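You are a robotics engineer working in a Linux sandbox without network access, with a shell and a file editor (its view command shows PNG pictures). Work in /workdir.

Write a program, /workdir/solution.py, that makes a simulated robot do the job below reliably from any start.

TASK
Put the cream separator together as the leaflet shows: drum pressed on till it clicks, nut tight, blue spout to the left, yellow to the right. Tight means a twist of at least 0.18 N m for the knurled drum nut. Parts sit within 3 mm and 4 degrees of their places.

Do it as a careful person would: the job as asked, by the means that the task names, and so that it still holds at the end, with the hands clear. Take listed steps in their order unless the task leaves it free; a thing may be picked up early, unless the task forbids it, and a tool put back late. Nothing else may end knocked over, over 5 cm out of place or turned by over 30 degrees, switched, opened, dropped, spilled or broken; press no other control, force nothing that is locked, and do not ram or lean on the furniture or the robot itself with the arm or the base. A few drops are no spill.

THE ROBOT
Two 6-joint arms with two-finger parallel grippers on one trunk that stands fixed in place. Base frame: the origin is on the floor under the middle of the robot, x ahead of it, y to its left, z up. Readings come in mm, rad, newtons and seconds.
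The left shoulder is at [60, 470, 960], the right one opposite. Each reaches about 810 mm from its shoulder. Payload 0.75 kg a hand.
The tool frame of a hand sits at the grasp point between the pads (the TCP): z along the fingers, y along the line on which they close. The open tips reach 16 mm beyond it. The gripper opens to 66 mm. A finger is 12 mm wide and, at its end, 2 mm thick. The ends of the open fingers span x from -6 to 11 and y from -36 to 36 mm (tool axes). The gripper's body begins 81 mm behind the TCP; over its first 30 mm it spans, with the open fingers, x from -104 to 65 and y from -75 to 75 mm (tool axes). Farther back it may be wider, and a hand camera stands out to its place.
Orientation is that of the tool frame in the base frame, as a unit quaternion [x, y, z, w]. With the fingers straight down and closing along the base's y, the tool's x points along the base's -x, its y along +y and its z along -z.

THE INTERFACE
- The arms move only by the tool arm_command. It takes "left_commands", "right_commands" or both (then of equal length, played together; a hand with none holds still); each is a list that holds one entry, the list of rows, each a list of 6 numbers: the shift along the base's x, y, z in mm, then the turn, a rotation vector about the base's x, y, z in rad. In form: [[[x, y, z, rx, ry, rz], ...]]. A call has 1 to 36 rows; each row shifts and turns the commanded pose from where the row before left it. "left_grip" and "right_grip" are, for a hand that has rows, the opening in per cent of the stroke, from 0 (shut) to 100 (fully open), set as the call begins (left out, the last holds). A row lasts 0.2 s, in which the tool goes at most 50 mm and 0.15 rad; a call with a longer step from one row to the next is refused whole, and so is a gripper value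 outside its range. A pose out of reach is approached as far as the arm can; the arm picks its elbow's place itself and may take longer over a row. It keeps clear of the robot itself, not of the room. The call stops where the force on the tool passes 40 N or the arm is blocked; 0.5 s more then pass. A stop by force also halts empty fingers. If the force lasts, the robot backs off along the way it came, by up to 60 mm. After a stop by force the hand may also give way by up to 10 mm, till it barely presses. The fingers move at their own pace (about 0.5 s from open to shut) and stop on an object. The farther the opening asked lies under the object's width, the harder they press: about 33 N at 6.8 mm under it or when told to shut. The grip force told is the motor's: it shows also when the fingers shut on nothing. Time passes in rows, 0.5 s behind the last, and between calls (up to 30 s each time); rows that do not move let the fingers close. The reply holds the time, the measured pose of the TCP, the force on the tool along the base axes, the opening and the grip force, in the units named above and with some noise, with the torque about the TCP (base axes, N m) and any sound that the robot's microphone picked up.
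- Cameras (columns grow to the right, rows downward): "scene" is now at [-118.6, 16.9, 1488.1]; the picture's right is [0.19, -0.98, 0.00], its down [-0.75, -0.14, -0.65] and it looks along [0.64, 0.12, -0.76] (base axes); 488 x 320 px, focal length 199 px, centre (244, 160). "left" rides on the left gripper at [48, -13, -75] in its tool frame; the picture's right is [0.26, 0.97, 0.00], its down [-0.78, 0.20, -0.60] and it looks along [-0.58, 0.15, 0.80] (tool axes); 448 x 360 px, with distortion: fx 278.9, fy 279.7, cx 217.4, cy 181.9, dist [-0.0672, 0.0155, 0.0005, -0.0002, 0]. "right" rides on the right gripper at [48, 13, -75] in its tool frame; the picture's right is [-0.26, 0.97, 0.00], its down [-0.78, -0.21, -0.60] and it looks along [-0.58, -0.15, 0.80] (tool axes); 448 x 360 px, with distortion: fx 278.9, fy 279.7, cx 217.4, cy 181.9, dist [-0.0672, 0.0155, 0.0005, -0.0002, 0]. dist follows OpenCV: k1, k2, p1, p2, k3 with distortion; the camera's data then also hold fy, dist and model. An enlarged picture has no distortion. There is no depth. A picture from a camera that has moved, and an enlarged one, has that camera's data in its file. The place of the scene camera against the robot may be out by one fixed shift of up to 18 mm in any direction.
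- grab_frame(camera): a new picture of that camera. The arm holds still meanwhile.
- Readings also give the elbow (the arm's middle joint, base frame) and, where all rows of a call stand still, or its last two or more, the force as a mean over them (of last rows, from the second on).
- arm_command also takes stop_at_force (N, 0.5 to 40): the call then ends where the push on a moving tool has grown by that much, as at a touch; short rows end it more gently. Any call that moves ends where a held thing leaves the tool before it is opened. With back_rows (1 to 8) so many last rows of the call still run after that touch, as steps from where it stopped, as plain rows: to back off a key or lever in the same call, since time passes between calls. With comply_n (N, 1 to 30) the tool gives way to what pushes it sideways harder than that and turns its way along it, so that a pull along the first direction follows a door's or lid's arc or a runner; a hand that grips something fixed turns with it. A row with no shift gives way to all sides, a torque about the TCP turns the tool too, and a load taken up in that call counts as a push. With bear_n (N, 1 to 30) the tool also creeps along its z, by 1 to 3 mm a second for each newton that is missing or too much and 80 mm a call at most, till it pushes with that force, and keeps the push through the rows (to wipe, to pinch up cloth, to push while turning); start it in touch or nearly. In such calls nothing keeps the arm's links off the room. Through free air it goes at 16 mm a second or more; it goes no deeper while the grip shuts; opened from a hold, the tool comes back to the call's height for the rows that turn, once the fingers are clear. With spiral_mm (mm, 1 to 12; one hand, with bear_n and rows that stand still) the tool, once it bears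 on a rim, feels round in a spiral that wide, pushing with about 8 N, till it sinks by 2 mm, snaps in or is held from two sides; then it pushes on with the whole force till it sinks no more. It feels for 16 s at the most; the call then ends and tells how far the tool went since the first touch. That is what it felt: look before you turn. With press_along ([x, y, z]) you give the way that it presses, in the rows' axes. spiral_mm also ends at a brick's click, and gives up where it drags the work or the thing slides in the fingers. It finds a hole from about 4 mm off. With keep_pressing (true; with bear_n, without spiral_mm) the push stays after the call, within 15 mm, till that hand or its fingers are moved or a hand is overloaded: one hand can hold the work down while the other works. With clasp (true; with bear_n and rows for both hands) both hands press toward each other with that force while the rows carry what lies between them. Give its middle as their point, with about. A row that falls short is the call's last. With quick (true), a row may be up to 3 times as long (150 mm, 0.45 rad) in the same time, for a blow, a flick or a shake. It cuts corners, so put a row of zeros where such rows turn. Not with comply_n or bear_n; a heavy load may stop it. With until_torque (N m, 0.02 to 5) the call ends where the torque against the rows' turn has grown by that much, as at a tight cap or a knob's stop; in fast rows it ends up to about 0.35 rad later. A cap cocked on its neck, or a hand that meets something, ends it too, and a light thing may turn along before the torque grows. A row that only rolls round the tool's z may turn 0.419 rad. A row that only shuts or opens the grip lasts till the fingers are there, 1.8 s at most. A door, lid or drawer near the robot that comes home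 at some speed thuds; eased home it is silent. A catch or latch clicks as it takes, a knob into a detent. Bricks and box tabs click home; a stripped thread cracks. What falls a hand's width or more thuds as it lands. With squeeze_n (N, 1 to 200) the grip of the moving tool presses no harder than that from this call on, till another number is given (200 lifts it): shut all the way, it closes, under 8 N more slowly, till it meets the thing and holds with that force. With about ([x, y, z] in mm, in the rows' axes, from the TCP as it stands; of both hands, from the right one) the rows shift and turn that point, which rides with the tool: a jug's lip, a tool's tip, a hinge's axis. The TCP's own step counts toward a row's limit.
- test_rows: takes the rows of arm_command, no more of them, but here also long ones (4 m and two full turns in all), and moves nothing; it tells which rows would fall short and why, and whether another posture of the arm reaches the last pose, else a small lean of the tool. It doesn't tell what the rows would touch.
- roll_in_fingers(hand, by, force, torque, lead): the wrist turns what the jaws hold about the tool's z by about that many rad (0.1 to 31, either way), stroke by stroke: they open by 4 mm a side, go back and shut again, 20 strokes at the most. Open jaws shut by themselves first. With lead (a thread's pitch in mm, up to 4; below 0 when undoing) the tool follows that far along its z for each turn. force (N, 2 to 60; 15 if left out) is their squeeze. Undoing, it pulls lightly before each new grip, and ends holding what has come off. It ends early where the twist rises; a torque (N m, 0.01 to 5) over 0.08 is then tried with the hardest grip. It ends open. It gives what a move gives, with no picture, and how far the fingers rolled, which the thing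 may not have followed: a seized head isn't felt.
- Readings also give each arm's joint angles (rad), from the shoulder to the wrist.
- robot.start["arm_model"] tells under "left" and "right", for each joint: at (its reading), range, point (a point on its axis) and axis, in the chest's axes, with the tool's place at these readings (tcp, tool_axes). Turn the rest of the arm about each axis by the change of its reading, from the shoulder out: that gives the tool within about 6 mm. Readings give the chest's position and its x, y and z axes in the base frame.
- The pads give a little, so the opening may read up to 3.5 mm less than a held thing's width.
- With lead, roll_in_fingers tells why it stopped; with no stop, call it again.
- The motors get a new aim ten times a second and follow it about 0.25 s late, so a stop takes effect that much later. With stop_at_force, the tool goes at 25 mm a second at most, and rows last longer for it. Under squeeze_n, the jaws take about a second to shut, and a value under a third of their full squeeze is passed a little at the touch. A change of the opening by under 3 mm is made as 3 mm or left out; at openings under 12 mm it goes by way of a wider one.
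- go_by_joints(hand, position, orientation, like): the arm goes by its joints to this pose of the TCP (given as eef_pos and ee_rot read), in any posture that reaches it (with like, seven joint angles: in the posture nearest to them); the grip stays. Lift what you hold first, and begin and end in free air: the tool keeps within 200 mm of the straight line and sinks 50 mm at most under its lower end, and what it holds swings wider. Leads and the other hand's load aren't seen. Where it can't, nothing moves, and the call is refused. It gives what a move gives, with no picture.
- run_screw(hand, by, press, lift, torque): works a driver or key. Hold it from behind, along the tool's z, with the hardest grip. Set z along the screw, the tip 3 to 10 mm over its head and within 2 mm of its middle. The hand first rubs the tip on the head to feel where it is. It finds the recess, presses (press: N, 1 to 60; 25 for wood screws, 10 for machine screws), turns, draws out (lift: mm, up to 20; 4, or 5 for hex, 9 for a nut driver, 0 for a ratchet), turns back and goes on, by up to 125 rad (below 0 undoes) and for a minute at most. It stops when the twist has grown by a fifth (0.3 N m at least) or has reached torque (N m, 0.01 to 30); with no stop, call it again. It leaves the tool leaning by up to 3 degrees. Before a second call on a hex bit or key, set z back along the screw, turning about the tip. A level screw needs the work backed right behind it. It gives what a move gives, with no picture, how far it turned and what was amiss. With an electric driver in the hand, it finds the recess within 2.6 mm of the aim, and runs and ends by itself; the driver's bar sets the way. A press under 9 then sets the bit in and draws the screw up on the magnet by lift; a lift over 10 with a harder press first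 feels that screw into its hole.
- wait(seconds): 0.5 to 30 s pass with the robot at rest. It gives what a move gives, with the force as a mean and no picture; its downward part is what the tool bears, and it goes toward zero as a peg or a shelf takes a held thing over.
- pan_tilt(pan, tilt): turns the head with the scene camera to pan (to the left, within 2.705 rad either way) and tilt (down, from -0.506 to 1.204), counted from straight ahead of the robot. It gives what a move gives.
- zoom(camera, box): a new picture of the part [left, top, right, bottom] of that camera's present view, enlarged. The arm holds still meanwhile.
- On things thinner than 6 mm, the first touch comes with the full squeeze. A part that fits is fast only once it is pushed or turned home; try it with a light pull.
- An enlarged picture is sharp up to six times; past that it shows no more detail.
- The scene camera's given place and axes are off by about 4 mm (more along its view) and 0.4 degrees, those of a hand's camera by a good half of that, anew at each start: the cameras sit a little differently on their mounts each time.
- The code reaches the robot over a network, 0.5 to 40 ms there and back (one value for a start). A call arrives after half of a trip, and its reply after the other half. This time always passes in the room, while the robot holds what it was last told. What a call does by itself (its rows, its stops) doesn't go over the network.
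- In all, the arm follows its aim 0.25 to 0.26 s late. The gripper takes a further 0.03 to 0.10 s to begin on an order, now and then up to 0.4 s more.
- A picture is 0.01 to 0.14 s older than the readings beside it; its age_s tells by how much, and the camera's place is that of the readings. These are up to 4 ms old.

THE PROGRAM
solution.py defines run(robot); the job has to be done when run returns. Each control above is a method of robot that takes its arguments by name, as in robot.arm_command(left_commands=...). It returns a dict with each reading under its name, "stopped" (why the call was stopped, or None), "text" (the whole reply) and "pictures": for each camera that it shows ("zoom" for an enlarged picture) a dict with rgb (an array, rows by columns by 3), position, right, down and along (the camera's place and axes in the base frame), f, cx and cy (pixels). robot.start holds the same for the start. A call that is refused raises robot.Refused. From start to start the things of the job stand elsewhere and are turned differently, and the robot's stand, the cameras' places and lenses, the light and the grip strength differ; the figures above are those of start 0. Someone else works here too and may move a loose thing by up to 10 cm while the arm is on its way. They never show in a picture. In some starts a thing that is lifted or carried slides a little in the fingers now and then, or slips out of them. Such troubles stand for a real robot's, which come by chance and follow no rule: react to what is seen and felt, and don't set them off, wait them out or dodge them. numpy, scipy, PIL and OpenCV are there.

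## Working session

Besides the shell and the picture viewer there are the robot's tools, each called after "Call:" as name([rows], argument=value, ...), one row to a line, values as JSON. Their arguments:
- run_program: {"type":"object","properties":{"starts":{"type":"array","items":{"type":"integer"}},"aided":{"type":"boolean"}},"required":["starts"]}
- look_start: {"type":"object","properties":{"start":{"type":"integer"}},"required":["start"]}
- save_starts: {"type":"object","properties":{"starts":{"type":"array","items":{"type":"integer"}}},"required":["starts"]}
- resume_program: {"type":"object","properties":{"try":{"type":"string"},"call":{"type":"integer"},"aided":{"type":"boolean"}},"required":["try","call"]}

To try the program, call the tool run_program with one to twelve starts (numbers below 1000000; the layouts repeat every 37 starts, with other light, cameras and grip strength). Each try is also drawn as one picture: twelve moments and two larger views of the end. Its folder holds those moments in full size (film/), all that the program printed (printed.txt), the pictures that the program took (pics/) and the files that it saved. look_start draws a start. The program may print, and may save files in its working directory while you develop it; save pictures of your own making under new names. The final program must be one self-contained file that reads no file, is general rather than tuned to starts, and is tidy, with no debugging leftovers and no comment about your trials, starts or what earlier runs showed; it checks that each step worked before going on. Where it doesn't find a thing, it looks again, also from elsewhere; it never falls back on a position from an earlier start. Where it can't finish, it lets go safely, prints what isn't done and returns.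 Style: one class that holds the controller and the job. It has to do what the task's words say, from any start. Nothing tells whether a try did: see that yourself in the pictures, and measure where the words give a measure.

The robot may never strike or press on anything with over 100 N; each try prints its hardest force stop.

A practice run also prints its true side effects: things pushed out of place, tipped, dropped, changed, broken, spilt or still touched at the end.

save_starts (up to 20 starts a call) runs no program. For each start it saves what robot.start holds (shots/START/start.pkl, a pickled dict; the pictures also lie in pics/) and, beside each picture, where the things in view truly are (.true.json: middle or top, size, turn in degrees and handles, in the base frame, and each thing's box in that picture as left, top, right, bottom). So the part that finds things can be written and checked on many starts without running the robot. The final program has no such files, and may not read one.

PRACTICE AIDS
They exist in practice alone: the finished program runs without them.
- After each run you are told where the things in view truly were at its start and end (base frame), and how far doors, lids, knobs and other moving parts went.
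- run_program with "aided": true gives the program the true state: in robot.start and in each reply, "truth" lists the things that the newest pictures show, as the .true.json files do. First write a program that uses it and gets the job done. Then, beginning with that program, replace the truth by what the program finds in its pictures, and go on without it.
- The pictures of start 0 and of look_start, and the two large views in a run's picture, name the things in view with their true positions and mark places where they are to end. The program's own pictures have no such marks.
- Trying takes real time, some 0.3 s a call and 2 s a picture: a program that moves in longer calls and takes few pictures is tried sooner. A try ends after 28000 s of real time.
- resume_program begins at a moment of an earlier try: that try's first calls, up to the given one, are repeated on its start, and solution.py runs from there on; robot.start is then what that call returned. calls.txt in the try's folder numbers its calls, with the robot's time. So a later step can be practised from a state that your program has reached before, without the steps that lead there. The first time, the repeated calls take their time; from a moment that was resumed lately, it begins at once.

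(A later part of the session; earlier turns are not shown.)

```bash
cd /workdir; grep -E "EXP|END|Error" runs/028*/log.txt | cut -c1-180
```

```text
EXP rel 179 motor [515.0, 26.0] -90.0
EXP 17->9 sq200 g33.2 w27.4 {} stop False turned 44 Mz -0.09 -0.07 -0.08 F [-5.6, 4.4, 1.1] rel 196 motor [515.0, 26.0] -90.0
EXP 17->9 sq200 g32.5 w27.4 {} stop False turned 44 Mz 0.08 -0.07 -0.02 F [-4.1, 4.4, 0.5] rel 232 motor [515.0, 26.0] -90.0
EXP 3->23 sq4 g2.3 w28.1 {} stop False turned -102 Mz 0.09 0.14 0.09 F [-7.9, 4.4, 0.3] rel 189 motor [515.0, 26.0] -90.0
EXP 11->15 sq4 g2.4 w28.8 {} stop False turned -22 Mz -0.01 0.03 0.06 F [-5.0, 3.5, 0.1] rel 189 motor [515.0, 26.0] -90.0
EXP 11->15 sq8 g7.6 w28.8 {} stop False turned -22 Mz -0.04 0.04 0.07 F [-5.2, 5.1, 0.2] rel 183 motor [515.0, 26.0] -90.0
EXP 11->15 sq8 g7.2 w28.5 {} stop False turned -22 Mz -0.04 0.1 0.05 F [-5.3, 3.9, 0.2] rel 183 motor [515.0, 26.0] -90.0
EXP 11->15 sq14 g13.4 w28.3 {} stop False turned -22 Mz 0.02 0.09 0.11 F [-6.9, 4.6, -0.1] rel 183 motor [515.0, 26.0] -90.0
EXP 11->15 sq14 g13.9 w28.3 {} stop False turned -22 Mz -0.16 0.06 0.09 F [-6.8, 4.6, -0.5] rel 183 motor [515.0, 26.0] -90.0
EXP 11->15 sq20 g19.5 w28.3 {} stop False turned -22 Mz -0.22 0.11 0.13 F [-4.9, 3.5, -0.3] rel 183 motor [515.0, 26.0] -90.0
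EXP 11->15 sq20 g19.2 w28.3 {} stop False turned -22 Mz -0.01 0.14 0.14 F [-6.3, 5.3, -0.4] rel 183 motor [515.0, 25.0] -90.0
EXP 11->15 sq27 g27.7 w28.1 {} stop False turned -22 Mz -0.13 0.28 0.27 F [-6.2, 4.6, -1.1] rel 181 motor [515.0, 25.0] -90.0
EXP 11->15 sq27 g26.3 w28.1 {} stop False turned -22 Mz -0.07 0.18 0.23 F [-6.9, 5.4, 0.2] rel 181 motor [515.0, 25.0] -90.0
EXP 11->15 sq200 g33.3 w27.8 {} stop False turned -22 Mz -0.23 0.29 0.25 F [-6.3, 4.1, -0.5] rel 179 motor [515.0, 25.0] -90.0
EXP 11->15 sq200 g33.2 w27.8 {} stop False turned -22 Mz -0.35 0.26 0.26 F [-4.3, 3.3, 0.0] rel 179 motor [515.0, 26.0] -90.0
EXP 12->14 sq0 g0.0 w46.0 {} stop False turned -11 Mz -0.02 0.07 0.09 F [-5.1, 3.1, 1.0] 
EXP 12->14 sq200 g32.9 w27.6 {} stop False turned -11 Mz -0.19 0.41 0.23 F [-5.4, 4.2, 0.5] rel 179 motor [515.0, 26.0] -90.0
EXP 12->14 sq0 g0.0 w45.5 {} stop False turned -12 Mz 0.01 0.02 0.03 F [-5.2, 3.2, 0.9] 
EXP 12->14 sq200 g33.1 w27.6 {} stop False turned -11 Mz 0.02 0.32 0.25 F [-4.7, 3.0, -0.7] rel 179 motor [515.0, 26.0] -90.0
EXP 12->14 sq0 g0.2 w45.5 {} stop False turned -12 Mz 0.02 0.06 0.05 F [-3.3, 1.3, 1.3] 
EXP 12->14 sq200 g32.9 w27.6 {} stop False turned -11 Mz 0.12 0.34 0.25 F [-4.8, 3.0, 0.3] rel 179 motor [515.0, 26.0] -90.0
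EXP 11->15 sq200 g31.8 w27.4 {'until_torque': 0.12} stop True turned -8 Mz -0.24 -0.1 -0.02 F [-0.4, 1.1, 0.2] rel 179 motor [515.0, 26.0] -90.0
EXP 11->15 sq200 g32.5 w27.4 {'until_torque': 0.16} stop True turned -8 Mz -0.05 -0.33 -0.13 F [0.0, 1.2, 0.5] rel 179 motor [515.0, 26.0] -90.0
EXP 11->15 sq200 g32.7 w27.4 {'until_torque': 0.2} stop True turned -9 Mz -0.02 -0.29 -0.06 F [0.1, 0.7, 0.4] rel 179 motor [515.0, 26.0] -90.0
EXP 11->15 sq200 g33.3 w27.4 {'until_torque': 0.24} stop True turned -10 Mz -0.1 -0.11 0.02 F [0.9, 0.8, 0.9] rel 179 motor [515.0, 26.0] -90.0
EXP 11->15 sq200 g32.7 w27.4 {'until_torque': 0.28} stop True turned -11 Mz -0.11 0.05 0.09 F [-1.4, 1.7, 3.1] rel 179 motor [515.0, 26.0] -90.0
EXP 11->15 sq0 g0.0 w46.2 {'until_torque': 0.04} stop False turned -22 Mz 0.04 0.06 0.06 F [-4.7, 2.9, 1.4] 
EXP 11->15 sq0 g0.0 w46.2 {'until_torque': 0.08} stop False turned -22 Mz 0.0 0.03 0.06 F [-4.4, 3.7, 0.7] 
EXP 11->15 sq0 g0.0 w46.2 {'until_torque': 0.12} stop False turned -22 Mz 0.06 0.0 0.06 F [-5.1, 2.3, 1.2] 
END calls 624 real 487s sim 262s cpu 5s {'arm_command': (168, 379), 'wait': (28, 86), 'grab_frame': (14, 6), 'zoom': (33, 12)}
```

```bash
cd /workdir; ls; wc -l src/*.py; cat src/a_head.py src/d_consts.py src/e_state.py
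```

```text
__pycache__
build.py
bundle.pkl
collect.py
dev.py
ed.py
ev.sh
fit0.py
fit1.py
fr4.py
full.py
jl.py
kin.py
lg.sh
lib0.py
mont.py
mosaic.py
off.py
old
pics
runs
sep.py
sf.py
shapes0.py
shots
solution.py
src
start0
t1.py
t2.py
t3.py
t4.py
t5.py
t6.py
t6b.py
t7.py
t8.py
t9.py
tab2.py
tq.py
trk.py
v
  134 src/a_head.py
  169 src/b_shapes.py
  101 src/c_pictures.py
   93 src/d_consts.py
  107 src/e_state.py
  110 src/f_fit.py
  137 src/g_find.py
  145 src/h_motion.py
  122 src/i_plan.py
  215 src/j_look.py
  306 src/k_job.py
 1639 total
"""Puts the cream separator together, guided by the head camera and both hand cameras.

Lengths are in mm, angles in rad, poses are 4 x 4 matrices. One filter holds everything that is
uncertain (camera errors, arm errors, the poses of the parts) and is fed by matching the outlines
of the parts' shapes against the edges in the pictures.
"""
import functools
import itertools
from types import SimpleNamespace as Record

import cv2
import numpy as np
from numpy.linalg import inv, norm
from scipy.spatial import ConvexHull, cKDTree
from scipy.spatial.transform import Rotation

PI = np.pi
UP = np.array([0.0, 0.0, 1.0])


# ---------------------------------------------------------------- poses

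def frame(shift=(0, 0, 0), turn=(0, 0, 0)):
    pose = np.eye(4)
    pose[:3, :3] = cv2.Rodrigues(np.array(turn, float))[0]
    pose[:3, 3] = shift
    return pose


def twist(step):
    return frame(step[:3], step[3:])


def untwist(pose):
    return np.r_[pose[:3, 3], Rotation.from_matrix(pose[:3, :3]).as_rotvec()]


def about(axis, angle):
    """Turns about a coordinate axis, for one angle or an array of them."""
    i, j = (axis + 1) % 3, (axis + 2) % 3
    pose = np.zeros(np.shape(angle) + (4, 4))
    pose[..., axis, axis] = pose[..., 3, 3] = 1
    pose[..., i, i] = pose[..., j, j] = np.cos(angle)
    pose[..., j, i] = np.sin(angle)
    pose[..., i, j] = -np.sin(angle)
    return pose


def moved(pose, points):
    return points @ pose[:3, :3].T + pose[:3, 3]


def raised(pose, height):
    return frame(height * UP) @ pose


def unit(vectors):
    return vectors / (norm(vectors, axis=-1, keepdims=True) + 1e-12)


def lean(pose):
    return np.arccos(np.clip(pose[2, 2], -1, 1))


def tool_pointing(heading, tilt):
    """The tool turned to a heading and tilted outward from straight down, closing level."""
    return about(2, heading) @ about(1, PI - tilt)


# ---------------------------------------------------------------- the arms

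SHOULDERS = {"left": (60, 470, 960), "right": (60, -470, 960)}
OTHER = {"left": "right", "right": "left"}
SIDE = {"left": 1, "right": -1}
UPPER_ARM, FOREARM, WRIST_TO_TCP, ELBOW_BEND = 305.9, 300.0, 199.7, 0.1964
FLANGE = frame((WRIST_TO_TCP, 0, 0), (0, PI / 2, 0))
JOINT_AXES = (2, 1, 1, 0, 1, 2)
JOINT_LOW = np.array([-2.0, -1.5, 0.53, -2.6, 0.22, -2.7])
JOINT_HIGH = np.array([2.0, 1.15, 2.8, 2.6, 2.1, 2.7])
JOINT_GIVE = np.array([2.8, 2.8, 2.8, 12, 10, 10]) / 1000      # rad per N m
JOINT_PLAY = np.array([4.3, 4, 7, 2.5, 2, 4.5]) / 1000         # rad that friction holds back
STROKE = 66.0
TRUNK_FRONT, TRUNK_TOP = 190.0, 850.0


def link_frames(q):
    """The frames of the six links in the shoulder's axes; the last is the tool's."""
    waist = about(2, q[0])
    upper = waist @ about(1, q[1] + ELBOW_BEND - PI / 2)
    fore = upper @ frame((UPPER_ARM, 0, 0), (0, q[2] - ELBOW_BEND, 0))
    roll = fore @ frame((FOREARM, 0, 0), (q[3], 0, 0))
    pitch = roll @ about(1, q[4])
    return [waist, upper, fore, roll, pitch, pitch @ about(0, q[5]) @ FLANGE]


def joint_angles(tool):
    """Joint angles for tool poses in the shoulder's axes; out of reach gives a straight elbow."""
    wrist = tool[..., :3, 3] - WRIST_TO_TCP * tool[..., :3, 2]
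    span = norm(wrist, axis=-1)
    rise = np.arcsin(wrist[..., 2] / span)
    waist = np.arctan2(wrist[..., 1], wrist[..., 0])
    inner, outer = (np.arccos(np.clip((a * a + span ** 2 - b * b) / (2 * a * span), -1, 1))
                    for a, b in ((UPPER_ARM, FOREARM), (FOREARM, UPPER_ARM)))
    rest = about(1, rise - outer) @ about(2, -waist) @ tool @ inv(FLANGE)
    return np.stack([waist, PI / 2 - ELBOW_BEND - rise - inner, inner + outer + ELBOW_BEND,
                     np.arctan2(rest[..., 1, 0], -rest[..., 2, 0]),
                     np.arccos(np.clip(rest[..., 0, 0], -1, 1)),
                     np.arctan2(rest[..., 0, 1], rest[..., 0, 2])], -1)


def joint_torques(links, point, force, first=6):
    """What a force (N) at a point does to the first so many joints, in N m."""
    axes = np.array([link[:3, k] for link, k in zip(links, JOINT_AXES)])
    arms = point - np.array([link[:3, 3] for link in links])
    return (np.cross(arms, force) * axes).sum(1) * (np.arange(6) < first) / 1000


def weight_torques(links):
    masses = ((0.8, 1, (153, 0, 0)), (0.9, 2, (180, 0, 0)), (0.7, 5, (-8, 0, -115)))
    return sum(joint_torques(links, moved(links[k], np.array(centre)), -9.81 * mass * UP, k + 1)
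               for mass, k, centre in masses)


def within_range(q, slack=0.0):
    return ((q > JOINT_LOW - slack) & (q < JOINT_HIGH + slack)).all(-1)


def strain(q):
    """How awkward postures are; infinite beyond the joints' ranges."""
    cost = ((np.maximum(0, 0.95 - q[..., 2]) / 0.3) ** 2 + (np.maximum(0, 0.6 - q[..., 4]) / 0.3) ** 2
            + 0.5 * q[..., 3] ** 2 + 0.15 * q[..., 5] ** 2)
    return np.where(within_range(q), cost, np.inf)


# ---------------------------------------------------------------- the job

# The parts in the leaflet's order, each with the height of its foot over the motor's when it is on.
SEATS = {"drum": 106.5, "cone": 122.0, "cover": 118.0, "nut": 162.0, "blue spout": 112.0, "yellow spout": 138.0,
         "chamber": 164.0, "float": 180.0, "bowl": 200.0, "stopper": 214.0}
GUIDES = {"cone": "drum", "cover": "drum", "nut": "drum", "yellow spout": "blue spout", "chamber": "yellow spout",
          "float": "chamber", "bowl": "chamber", "stopper": "bowl"}     # what centres a part, if not the motor
HEADINGS = {"blue spout": PI, "yellow spout": 0.0, "stopper": PI / 2}
# How far over its seat a part first meets a close fit.
GATES = {"drum": 18, "cone": 24, "cover": 16, "nut": 3, "blue spout": 14, "yellow spout": 7, "chamber": 7,
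         "float": 4, "bowl": 6, "stopper": 13}
# Where round parts are held: distance of the place from the axis, its width, the opening for it,
# the height of the fingers' lowest point and of the place's top, and what speaks against it.
HOLDS = {"drum": [(0, 13.8, 34, 37, 55.7, 0)], "cone": [(0, 21.6, 40, 22.5, 34, 0)],
         "cover": [(0, 34.6, 53, 30.5, 43, 0)], "nut": [(0, 28.8, 46, 2.5, 11, 0)],
         "blue spout": [(58.5, 3, 22, 15, 32, 0)],
         "yellow spout": [(0, 50.2, 65, 13, 22.2, 0), (58.5, 3, 24, 15, 32, 0.5)],
         "chamber": [(58.6, 3, 26, 22, 42.3, 0)],
         "float": [(0, 43.2, 57, 9, 16, 0), (0, 8, 22, 20.2, 23.1, 6)], "bowl": [(90, 3.8, 30, 57, 83.5, 0)]}
DROPS = {"float": 4.0}                  # how far over its seat a part is let go, to fall into it
THREAD, PITCH = 10.7, 1.75              # how far the nut is screwed down, in all and with each turn
TIGHT = 0.22                            # N m
LABEL_WIDTH = 1.05                      # the angle that the label spans on the motor
SQUEEZES = {"cone": 4}                  # N, for parts that give in a hard grip
BY_SIZE = ("bowl", "yellow spout", "blue spout", "chamber", "drum", "cover", "cone", "float", "nut", "stopper")
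WIDE = ("blue spout", "yellow spout", "chamber", "bowl")
LYING = [about(0, 1.63), about(0, 1.41) @ about(2, PI / 2)]      # the stopper, its handle flat or on end
TIPPED = {"drum": [1.96], "cone": [1.99], "cover": [1.88], "nut": [PI / 2], "float": [PI / 2]}
DIRECT = 11.0                           # the cost up to which a part goes to its seat in one move
FIT = (2.2, 2.0, 2.8, 2.5)              # what a seated part may be off: mm sideways and upward, lean and turn
TURNS = about(2, np.radians(np.arange(0, 360, 10)))
PARKED = {hand: np.array([0.25 * side, -0.55, 1.95, 0, 1.6, 0]) for hand, side in SIDE.items()}
MAP_CORNER, MAP_CELL, MAP_SHAPE = np.array([0.0, -900.0]), 2.0, (520, 900)

SCENE_ERROR = (12, 12, 12, 0.008, 0.008, 0.008)
ARM_ERRORS = {"joints": (0.025, 0.025, 0.025, 0.06, 0.06, 0.06), "base": (15, 15, 12, 0.01, 0.01, 0.01),
              "mount": (2.5, 2.5, 2.5, 0.004, 0.004, 0.004), "slack": (0.6, 0.6, 0.6, 0.003, 0.003, 0.003)}
# Log colours against the board's: brightness, red over blue, green over both.
COLOURS = {"motor": (0.34, -0.44, -0.05), "drum": (-0.35, -0.44, -0.08), "cone": (-0.54, -0.65, 0.35),
           "cover": (-0.28, -0.3, -0.04), "nut": (-0.3, 0.4, 0.13), "blue spout": (-0.41, -1.06, -0.11),
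           "yellow spout": (-0.32, 0.46, 0.27), "chamber": (0.19, -0.46, -0.04), "float": (0.5, -0.56, -0.08),
           "bowl": (-0.22, -0.48, -0.05), "stopper": (-1.1, -0.5, -0.08), "leaflet": (0.3, -0.5, -0.06)}
MATCHED, WELL_MATCHED = 0.4, 0.55       # share of an outline that lies on edges
# How far a part may have shifted and turned unseen: at rest, and in the hand (tool axes).
RESTING = (0.5, 0.5, 0.2, 0.004, 0.004, 0.004)
NUDGED = (6.0, 6.0, 2.0, 0.03, 0.03, 0.08)
RELEASED = (1.0, 1.0, 2.0, 0.02, 0.02, 0.0)
GRIPPED = (2.0, 0.4, 2.0, 0.015, 0.04, 0.015)
HELD = (0.3, 0.1, 0.3, 0.003, 0.01, 0.003)
SLIPPED = (4.0, 0.5, 4.0, 0.04, 0.15, 0.04)
CREPT = (0.3, 0.3, 0.0, 0.0, 0.0, 0.0)  # the motor, on the board


class Stuck(Exception):
    """The job can't go on."""


def round_grips(name):
    for radius, width, opening, floor, top, cost in HOLDS[name]:
        for tilt in np.radians(np.arange(0, 70 if radius else 115, 7.5)):
            pad = moved(tool_pointing(0, tilt), PAD)
            reach = pad[pad[:, 2] < pad[:, 2].min() + top - floor, 0]
            middle = (reach.min() + reach.max()) / 2 if radius else reach.mean()
            for side in {radius, -radius}:
                tool = frame((-middle, side, floor - pad[:, 2].min())) @ tool_pointing(0, tilt)
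                yield Record(tools=TURNS @ tool, width=width, opening=opening, wall=radius, slew=0.0,
                             cost=cost + 1.5 * tilt ** 2)


def stopper_grips():
    """Across the handle, along it, or by the stem. From a slewed hand the stopper turns into the grip."""
    places = [(96, 12, 36 + 0.4 * abs(slew), 0, slew, abs(slew) / 5) for slew in range(-48, 49, 8)]
    places += [(96, 44, 64, 90 + turn, 0, 0.5 + abs(turn) / 6) for turn in (0, -14, 14, -25, 25)]
    places += [(height, 9, 26, turn, 0, 3) for height in (70, 52, 34) for turn in range(0, 180, 15)]
    for (height, width, opening, turn, slew, cost), depth in itertools.product(places, (8, 3.5)):
        for tilt in np.radians(np.arange(0, 100, 7.5) if height > 90 else np.arange(45, 136, 7.5)):
            tool = frame((0, 0, height)) @ tool_pointing(0, tilt) @ frame((-3.5, 0, depth - 16))
            yield Record(tools=about(2, np.radians([turn, turn + 180])) @ tool, width=width, opening=opening, wall=0,
                         slew=np.radians(slew), cost=cost + 0.5 * tilt ** 2 + (depth < 8))


@functools.lru_cache(maxsize=None)
def grips_of(name):
    """The ways to hold a part: kinds of grip, each as tool poses in the part's axes at several turns."""
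    return [kind for kind in (stopper_grips() if name == "stopper" else round_grips(name))
            if kind.wall or not touches("left", kind.tools[0], kind.width + 6, DENSE[name])]


def map_cells(points):
    cells = ((points[:, :2] - MAP_CORNER) / MAP_CELL).astype(int).clip(0, np.subtract(MAP_SHAPE, 1))
    return cells[:, 0], cells[:, 1]


class Assembler:
    """The controller and the job."""

    def __init__(self, robot):
        self.robot = robot
        self.random = np.random.default_rng(0)
        keys = ["scene", *itertools.product(SIDE, ARM_ERRORS), *SHAPES]
        self.slot = {key: slice(6 * i, 6 * i + 6) for i, key in enumerate(keys)}
        self.state = np.zeros(6 * len(keys))
        self.cov = np.diag(np.r_[SCENE_ERROR, np.tile(np.ravel(list(ARM_ERRORS.values())), 2),
                                 np.zeros(6 * len(SHAPES))] ** 2)
        self.anchor = {}        # part -> (frame that its error counts in, its pose in that frame)
        self.held = {}          # part -> hand
        self.seated = []        # parts that ride with the motor
        self.facing = 0.0       # how far the separator's left and right are turned from the robot's
        self.handled = set()    # parts that may have fallen over
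        self.move = None        # the move during which a hand grips something
        self.clicks = 0
        self.read(robot.start)
        self.looked_from = dict(self.q)
        self.plain = {}         # camera -> (a plain picture, the camera's place on what carries it)
        for hand in SIDE:
            pic = picture(hand, robot.start["pictures"][hand])
            self.plain[hand] = pic, inv(self.reading[hand]) @ pic.given
        self.aim = {hand: self.command_for(hand, self.q[hand]) for hand in SIDE}
        self.trim = {hand: np.zeros(6) for hand in SIDE}
        self.opening = {hand: self.now[hand + "_gripper_width"] for hand in SIDE}

    # ------------------------------------------------------------ what is believed

    def read(self, reply):
        self.now = reply
        self.clicks += any(sound in str(reply.get("heard")) for sound in ("snap", "click"))
        self.reading = {hand: frame(reply[hand + "_eef_pos"],
                                    Rotation.from_quat(reply[hand + "_ee_rot"]).as_rotvec()) for hand in SIDE}
        self.q = {hand: joint_angles(inv(frame(SHOULDERS[hand])) @ self.reading[hand]) for hand in SIDE}

    def error(self, key, state=None):
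        return (self.state if state is None else state)[self.slot[key]]

    def links(self, hand, q=None, state=None):
        """The true poses of an arm's links at the given joint readings."""
        base = frame(SHOULDERS[hand]) @ twist(self.error((hand, "base"), state))
        links = [base @ link for link in link_frames(
            (self.q[hand] if q is None else q) + self.error((hand, "joints"), state))]
        return links[:5] + [links[5] @ twist(self.error((hand, "slack"), state))]

    def tool(self, hand, state=None):
        return self.links(hand, state=state)[5]

    def solve(self, hand, tools):
        """The joint readings at which the tool truly has the given poses."""
        base = frame(SHOULDERS[hand]) @ twist(self.error((hand, "base")))
        q = joint_angles(inv(base) @ tools @ inv(twist(self.error((hand, "slack")))))
        q[..., 2] = np.where(q[..., 2] < ELBOW_BEND + 0.1, 0, q[..., 2])
        return q - self.error((hand, "joints"))

    def camera(self, pic, state=None):
        if pic.camera == "scene":
            return pic.given @ twist(self.error("scene", state))
        return (self.tool(pic.camera, state) @ inv(self.reading[pic.camera]) @ pic.given
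                @ twist(self.error((pic.camera, "mount"), state)))

    def pose(self, name, state=None):
        pivot, rest = self.anchor[name]
        carrier = (self.tool(self.held[name], state) if name in self.held
                   else self.pose("motor", state) if name in self.seated else np.eye(4))
        return carrier @ pivot @ twist(self.error(name, state)) @ rest

    def assume(self, name, pose, spread, hand=None):
        """Begins a new belief about a part: resting, or riding with a hand (spread in tool axes)."""
        self.forget(name)
        if hand:
            self.held[name] = hand
            self.anchor[name] = np.eye(4), inv(self.tool(hand)) @ pose
        else:
            pivot = frame(moved(pose, SHAPES[name][0].centre))
            self.anchor[name] = pivot, inv(pivot) @ pose
        self.cov[self.slot[name], self.slot[name]] = np.diag(np.square(spread))

    def count_as_seated(self, name):
        self.assume(name, inv(self.pose("motor")) @ self.pose(name), RESTING)
        self.seated.append(name)

    def forget(self, name):
        self.seated = [other for other in self.seated if other != name]
        self.held.pop(name, None)
        self.anchor.pop(name, None)
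        self.state[self.slot[name]] = self.cov[self.slot[name]] = self.cov[:, self.slot[name]] = 0

    def arm_bodies(self, hand, q=None, width=None):
        """The bodies of an arm with their poses, the two fingers first."""
        links = self.links(hand, q)
        half = (self.now[hand + "_gripper_width"] if width is None else width) / 2
        fingers = [(FINGER, links[5] @ np.diag([1, side, 1, 1]) @ frame((0, half, 0))) for side in (1, -1)]
        return (fingers + [(body, links[5]) for body in PALM + [CAMERA_CASE[hand]]]
                + [(ARM_LINK, links[1]), (ARM_LINK, links[2])])

    def obstacles(self, pic, state=None):
        """Everything that may hide something from a picture's camera."""
        found = [entry for name in self.anchor for entry in as_obstacles(SHAPES[name], self.pose(name, state))]
        for hand in SIDE:
            shift = np.eye(4) if state is None else self.tool(hand, state) @ inv(self.tool(hand))
            bodies = self.arm_bodies(hand)[:2 if hand == pic.camera else None]
            found += [(body, inv(shift @ pose), 2.5 if body is FINGER else 5.0) for body, pose in bodies]
        return found
```

```bash
cd /workdir; cat src/k_job.py
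```

```text
    # ------------------------------------------------------------ handling parts

    def tool_for(self, name, pose):
        """The tool pose that brings a held part to a pose."""
        return pose @ inv(self.pose(name)) @ self.tool(self.held[name])

    def misfit(self, name, pose):
        """How far a part is from a pose: sideways and upward in mm, leaning and turned in degrees."""
        between = inv(pose) @ self.pose(name)
        turn = abs(np.arctan2(between[1, 0], between[0, 0])) if name.endswith("spout") else 0
        return np.array([norm(between[:2, 3]), abs(between[2, 3]), np.degrees(lean(between)), np.degrees(turn)])

    def holds(self, move):
        return max(move.kind.width - 4.5, 0.9) < self.now[move.hand + "_gripper_width"] < move.kind.width + 3

    def way_out(self, move, tool):
        part = moved(self.pose(move.name), DENSE[move.name]) if move.name in self.anchor else np.zeros((1, 3))
        return self.way_in(move.hand, tool, move.kind, self.terrain(without=move.name), part)

    def approach(self, move):
        """Brings the open hand to the planned grip, by sight; fails if the part isn't where it was."""
        name, hand = move.name, move.hand
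        self.park(OTHER[hand])
        outside = self.way_out(move, move.start @ move.tool)
        if outside is None or not self.travel(hand, self.solve(hand, outside), move.kind.opening):
            return False
        outside = inv(move.start) @ outside
        for share in (0.65, 1.0):
            if not self.look(name, [hand], RESTING, NUDGED):
                self.forget(name)
                return False
            if self.misfit(name, move.start)[0] > 9:
                return False
            self.slide(hand, self.pose(name) @ outside @ twist(share * untwist(inv(outside) @ move.tool)))
        self.look(name, [hand], RESTING)
        return self.settle(hand, self.pose(name) @ move.tool)

    def pick(self, move):
        """Grips a part and lifts it clear; tells whether the hand holds it."""
        name, hand = move.name, move.hand
        self.handled.add(name)
        self.grip(hand, 0, squeeze_n=SQUEEZES.get(name, 200))
        if not self.holds(move):
            return False
        self.assume(name, self.tool(hand) @ inv(move.hold), GRIPPED, hand)
        move.start = self.pose(name)
        if move.kind.wall:
            self.loosen_turn(name, move.hold[:3, 3], 0.04)
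        self.slide(hand, raised(self.tool(hand), self.hover_height(name, move.start, self.terrain(without=name))))
        return self.holds(move) and self.look(name, [hand], HELD, SLIPPED)

    def check(self, move):
        """Measures a held part against its goal; tells whether the hand still has it."""
        self.loosen("motor", CREPT)
        cameras = ["scene", *SIDE] if move.final else ["scene", move.hand]
        return self.holds(move) and self.look(move.name, cameras, HELD, SLIPPED, moved(move.goal, SPARSE[move.name]))

    def target(self, move):
        """The goal of a move, which on the separator follows what was last seen of that."""
        if move.final:
            move.goal[:2, 3] = self.seat(move.name)[:2, 3]
        return move.goal

    def align(self, move, height, near):
        """Brings the held part to within some mm of the line over its goal, by sight."""
        for _ in range(4):
            self.settle(move.hand, self.tool_for(move.name, raised(self.target(move), height)), near, 2.5)
            if not self.check(move):
                return False
            misfit = self.misfit(move.name, raised(self.target(move), height)) / (near + 0.3, 4, 1.8, 1.5)
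            if misfit.max() < 1:
                break
        return misfit.max() < 2.5

    def bring(self, move):
        """Carries a held part to just over its goal."""
        name, hand = move.name, move.hand
        rise = self.hover_height(name, move.goal, self.terrain(without=name))
        for _ in range(2):
            if self.travel(hand, self.solve(hand, self.tool_for(name, raised(move.goal, rise)))):
                break
            if not self.holds(move):
                return False
        else:
            return False
        if not move.final:
            return self.align(move, rise, 4.0)
        self.watch(OTHER[hand], name)
        return rise < GATES[name] + 13 or self.align(move, rise, 2.0)

    def lower(self, move):
        """Lowers a held part on to its goal; tells whether it got all the way down."""
        for push in (0,) if move.name in DROPS and move.final else (4, 9):
            self.slide(move.hand, self.tool_for(move.name, self.target(move)), 5.0, push=push, learn=False)
            if not self.check(move):
                return False
            if self.pose(move.name)[2, 3] < move.goal[2, 3] + (2.0 if move.final and push else 3.5):
                return True
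        return False

    def press(self, move):
        """Pushes the held part down, harder and harder, until it clicks."""
        for push in range(12, 62, 6):
            if self.clicks or self.now["stopped"] or self.now[move.hand + "_contact_force"][2] > 34:
                break
            self.slide(move.hand, self.tool_for(move.name, move.goal), push=push, learn=False)
        return self.clicks > 0

    def insert(self, move):
        """Fits a held part into its seat, lifting it and aiming anew if it jams."""
        self.clicks = 0
        for _ in range(3):
            if not self.align(move, GATES[move.name] + 5, 0.8):
                return False
            if self.lower(move):
                home = move.name != "drum" or self.press(move)
                self.slide(move.hand, self.tool_for(move.name, move.goal), learn=False)
                self.settle(move.hand, self.tool_for(move.name, self.target(move)), 0.7, 2.5)
                return home
            if not self.holds(move):
                break
            self.slide(move.hand, raised(self.tool(move.hand), 8))
        return False

    def put_back(self, move):
        """Returns a held part to where it was taken."""
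        name, hand = move.name, move.hand
        move.goal, move.final = move.start, False
        rise = self.hover_height(name, move.goal, self.terrain(without=name))
        for tool in (self.tool_for(name, move.goal), move.goal @ move.hold):
            if self.holds(move) and self.travel(hand, self.solve(hand, raised(tool, rise))):
                self.slide(hand, tool, 5.0, push=3, learn=False)
                return

    def release(self, move):
        """Lets go of whatever the hand grips, and draws it back."""
        name, hand, opening = move.name, move.hand, move.kind.opening
        if name in self.held and self.holds(move):
            self.assume(name, raised(self.pose(name), -DROPS.get(name, 0) * move.final), RELEASED)
            self.loosen_turn(name, np.zeros(3), 0.0 if name in ROUND else 0.02)
        else:
            self.forget(name)
        if self.grip(hand, opening, squeeze_n=200) < opening - 5:
            self.grip(hand, move.kind.width + 1)
            self.slide(hand, raised(self.tool(hand), 6))
            self.grip(hand, opening)
        outside = self.way_out(move, self.tool(hand))
        self.slide(hand, raised(self.tool(hand), 35) if outside is None else outside)

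    def transfer(self, move):
        """Carries out a planned move; whether or not that works, the hand ends empty."""
        name = move.name
        if not self.approach(move):
            return False
        self.move = move
        done = self.pick(move) and self.bring(move) and (self.insert(move) if move.final else self.lower(move))
        if not done and name in self.held:
            self.put_back(move)
        self.release(move)
        self.move = None
        cameras = ["scene", *SIDE] if move.final else ["scene", move.hand]
        if name in self.anchor and not self.look(name, cameras, RESTING, NUDGED):
            self.forget(name)
        return done and name in self.anchor

    def put_on(self, name):
        """Sets a part on the separator, by way of the board if it has to be taken anew."""
        limit, failures = DIRECT, 0
        for _ in range(9):
            self.take_stock()
            if name not in self.anchor:
                raise Stuck(f"the {name} was not found")
            move = self.plan(name, limit, whim=2.0 * failures)
            if move is None:
                raise Stuck(f"no hand can bring the {name} to its place")
            if not self.transfer(move):
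                failures += 1
            elif not move.final:
                limit = move.cost + 5
            elif (self.misfit(name, self.rest(name)) < FIT).all():
                self.count_as_seated(name)
                return
        raise Stuck(f"the {name} could not be seated")

    def free_stopper(self):
        """Moves the stopper aside if the finished stack would bar the way to it."""
        self.take_stock()
        if "stopper" in self.anchor:
            stack = [moved(self.seat(name), DENSE[name]) for name in list(SEATS)[len(self.seated):-1]]
            late = self.plan("stopper", DIRECT, stack, stack)
            if late is None or late.cost > DIRECT + 6:
                early = self.plan("stopper", 0, (), stack)
                if early and (late is None or early.cost + 6 < late.cost):
                    self.transfer(early)

    # ------------------------------------------------------------ the nut

    def widest_stroke(self):
        """The hand, the grip and the headings, clockwise, that turn the nut farthest in one go."""
        terrain, seat, found = self.terrain(without="nut"), self.seat("nut"), []
        for hand, kind in itertools.product(SIDE, grips_of("nut")[4:10]):
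            points = self.hand_points(hand, kind.opening)[::3]
            headings = np.arctan2(*(seat[:2, 3] - SHOULDERS[hand][:2])[::-1]) + np.radians(np.arange(90, -91, -5))
            low, high = (self.solve(hand, frame(seat[:3, 3] + rise * UP) @ about(2, headings) @ kind.tools[0])
                         for rise in (0, 12))
            good = [max(strain(a), strain(b)) < 4.5 and self.clearance(hand, a, points, terrain.narrow) > 0
                    for a, b in zip(low, high)]
            runs = [[i for i, _ in run] for fine, run in itertools.groupby(enumerate(good), lambda e: e[1]) if fine]
            if runs:
                found.append(Record(name="nut", hand=hand, kind=kind, headings=headings[max(runs, key=len)]))
        return max(found, key=lambda stroke: len(stroke.headings) - stroke.kind.cost, default=None)

    def arc(self, stroke):
        """Joint angles that take a hand round the nut."""
        place = frame(self.pose("nut")[:3, 3] + UP)
        return list(self.solve(stroke.hand, place @ about(2, stroke.headings) @ stroke.kind.tools[0]))

    def sight_nut(self, hand):
        """Measures the nut and the drum under it; gives how far the nut has still to go down."""
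        self.loosen("motor", CREPT)
        if not self.look("nut", [hand], (0.1, 0.1, 0.6, 0.003, 0.003, 0), NUDGED,
                         moved(self.pose("cover"), SPARSE["cover"])):
            self.look("nut", ["scene", hand], RESTING, NUDGED)
        return self.pose("nut")[2, 3] - self.seat("nut")[2, 3]

    def turn_nut(self, stroke, steps, squeeze, torque):
        """Grips the nut, turns it through some steps of the arc and goes back; tells whether it resisted."""
        hand, path = stroke.hand, self.arc(stroke)[:steps + 1]
        self.settle(hand, self.links(hand, path[0])[5], 1.2, 1.8)
        self.grip(hand, 0, squeeze_n=squeeze)
        resisted = False
        if self.holds(stroke):
            self.drive(hand, path[1:], push=2, learn=False, until_torque=torque)
            resisted = "torque" in str(self.now["stopped"])
        self.grip(hand, stroke.kind.opening)
        self.sight_nut(hand)
        reached = int(np.argmin(norm(np.array(path) - self.q[hand], axis=1)))
        self.drive(hand, self.arc(stroke)[reached::-1])
        return resisted

    def tighten(self):
        """Runs the nut down with a light grip, and twists it tight with a firm one."""
        stroke = self.widest_stroke()
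        if stroke is None:
            raise Stuck("no hand can turn the nut")
        hand, middle = stroke.hand, len(stroke.headings) // 2
        self.park(OTHER[hand])
        outside = self.way_out(stroke, self.links(hand, self.arc(stroke)[middle])[5])
        if outside is None or not self.travel(hand, self.solve(hand, outside), stroke.kind.opening):
            raise Stuck("no hand can get at the nut")
        self.sight_nut(hand)
        self.slide(hand, self.links(hand, self.arc(stroke)[middle])[5])
        self.drive(hand, self.arc(stroke)[middle::-1])
        sweep, turned, turned_low, tight = stroke.headings[0] - stroke.headings[-1], 0.0, 0.0, False
        while not tight and turned < 2 * THREAD / PITCH * 2 * PI:
            left = self.sight_nut(hand)
            if left > 2.0:
                self.turn_nut(stroke, len(stroke.headings), 8, 0.35)
            else:
                tight = (self.turn_nut(stroke, len(stroke.headings), 200, TIGHT)
                         and self.turn_nut(stroke, 6, 200, TIGHT) or turned_low > 3 * PI)
                turned_low += sweep * (left < 1.0)
            turned += sweep
        self.drive(hand, self.arc(stroke)[:middle + 1])
        outside = self.way_out(stroke, self.tool(hand))
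        self.slide(hand, raised(self.tool(hand), 35) if outside is None else outside)
        if not tight:
            raise Stuck("the nut did not go down its thread")

    # ------------------------------------------------------------ the whole job

    def inspect(self):
        """Measures the parts on the outside of the stack once more."""
        self.watch("left", "yellow spout")
        for name in (*WIDE, "stopper"):
            self.look(name, ["scene", "left"], RELEASED)
            if (self.misfit(name, self.seat(name)) > (3, 3, 4, 4)).any():
                raise Stuck(f"the {name} has shifted from its place")

    def run(self):
        try:
            self.survey()
            for name in SEATS:
                if name in ("drum", "blue spout"):
                    self.free_stopper()
                self.put_on(name)
                if name == "nut":
                    self.tighten()
                    for hand in SIDE:
                        self.park(hand)
                    heading = self.motor_heading()
                    self.facing = heading - np.clip(heading / 2, -0.03, 0.03)
            self.inspect()
            print("The separator is put together.")
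        except (Stuck, self.robot.Refused) as trouble:
            print(f"Not done: {trouble}. Still loose: {', '.join(n for n in SEATS if n not in self.seated) or 'none'}.")
            if self.move:
                if self.move.name in self.held:
                    self.put_back(self.move)
                self.release(self.move)
        for hand in SIDE:
            self.park(hand)


def run(robot):
    Assembler(robot).run()
```

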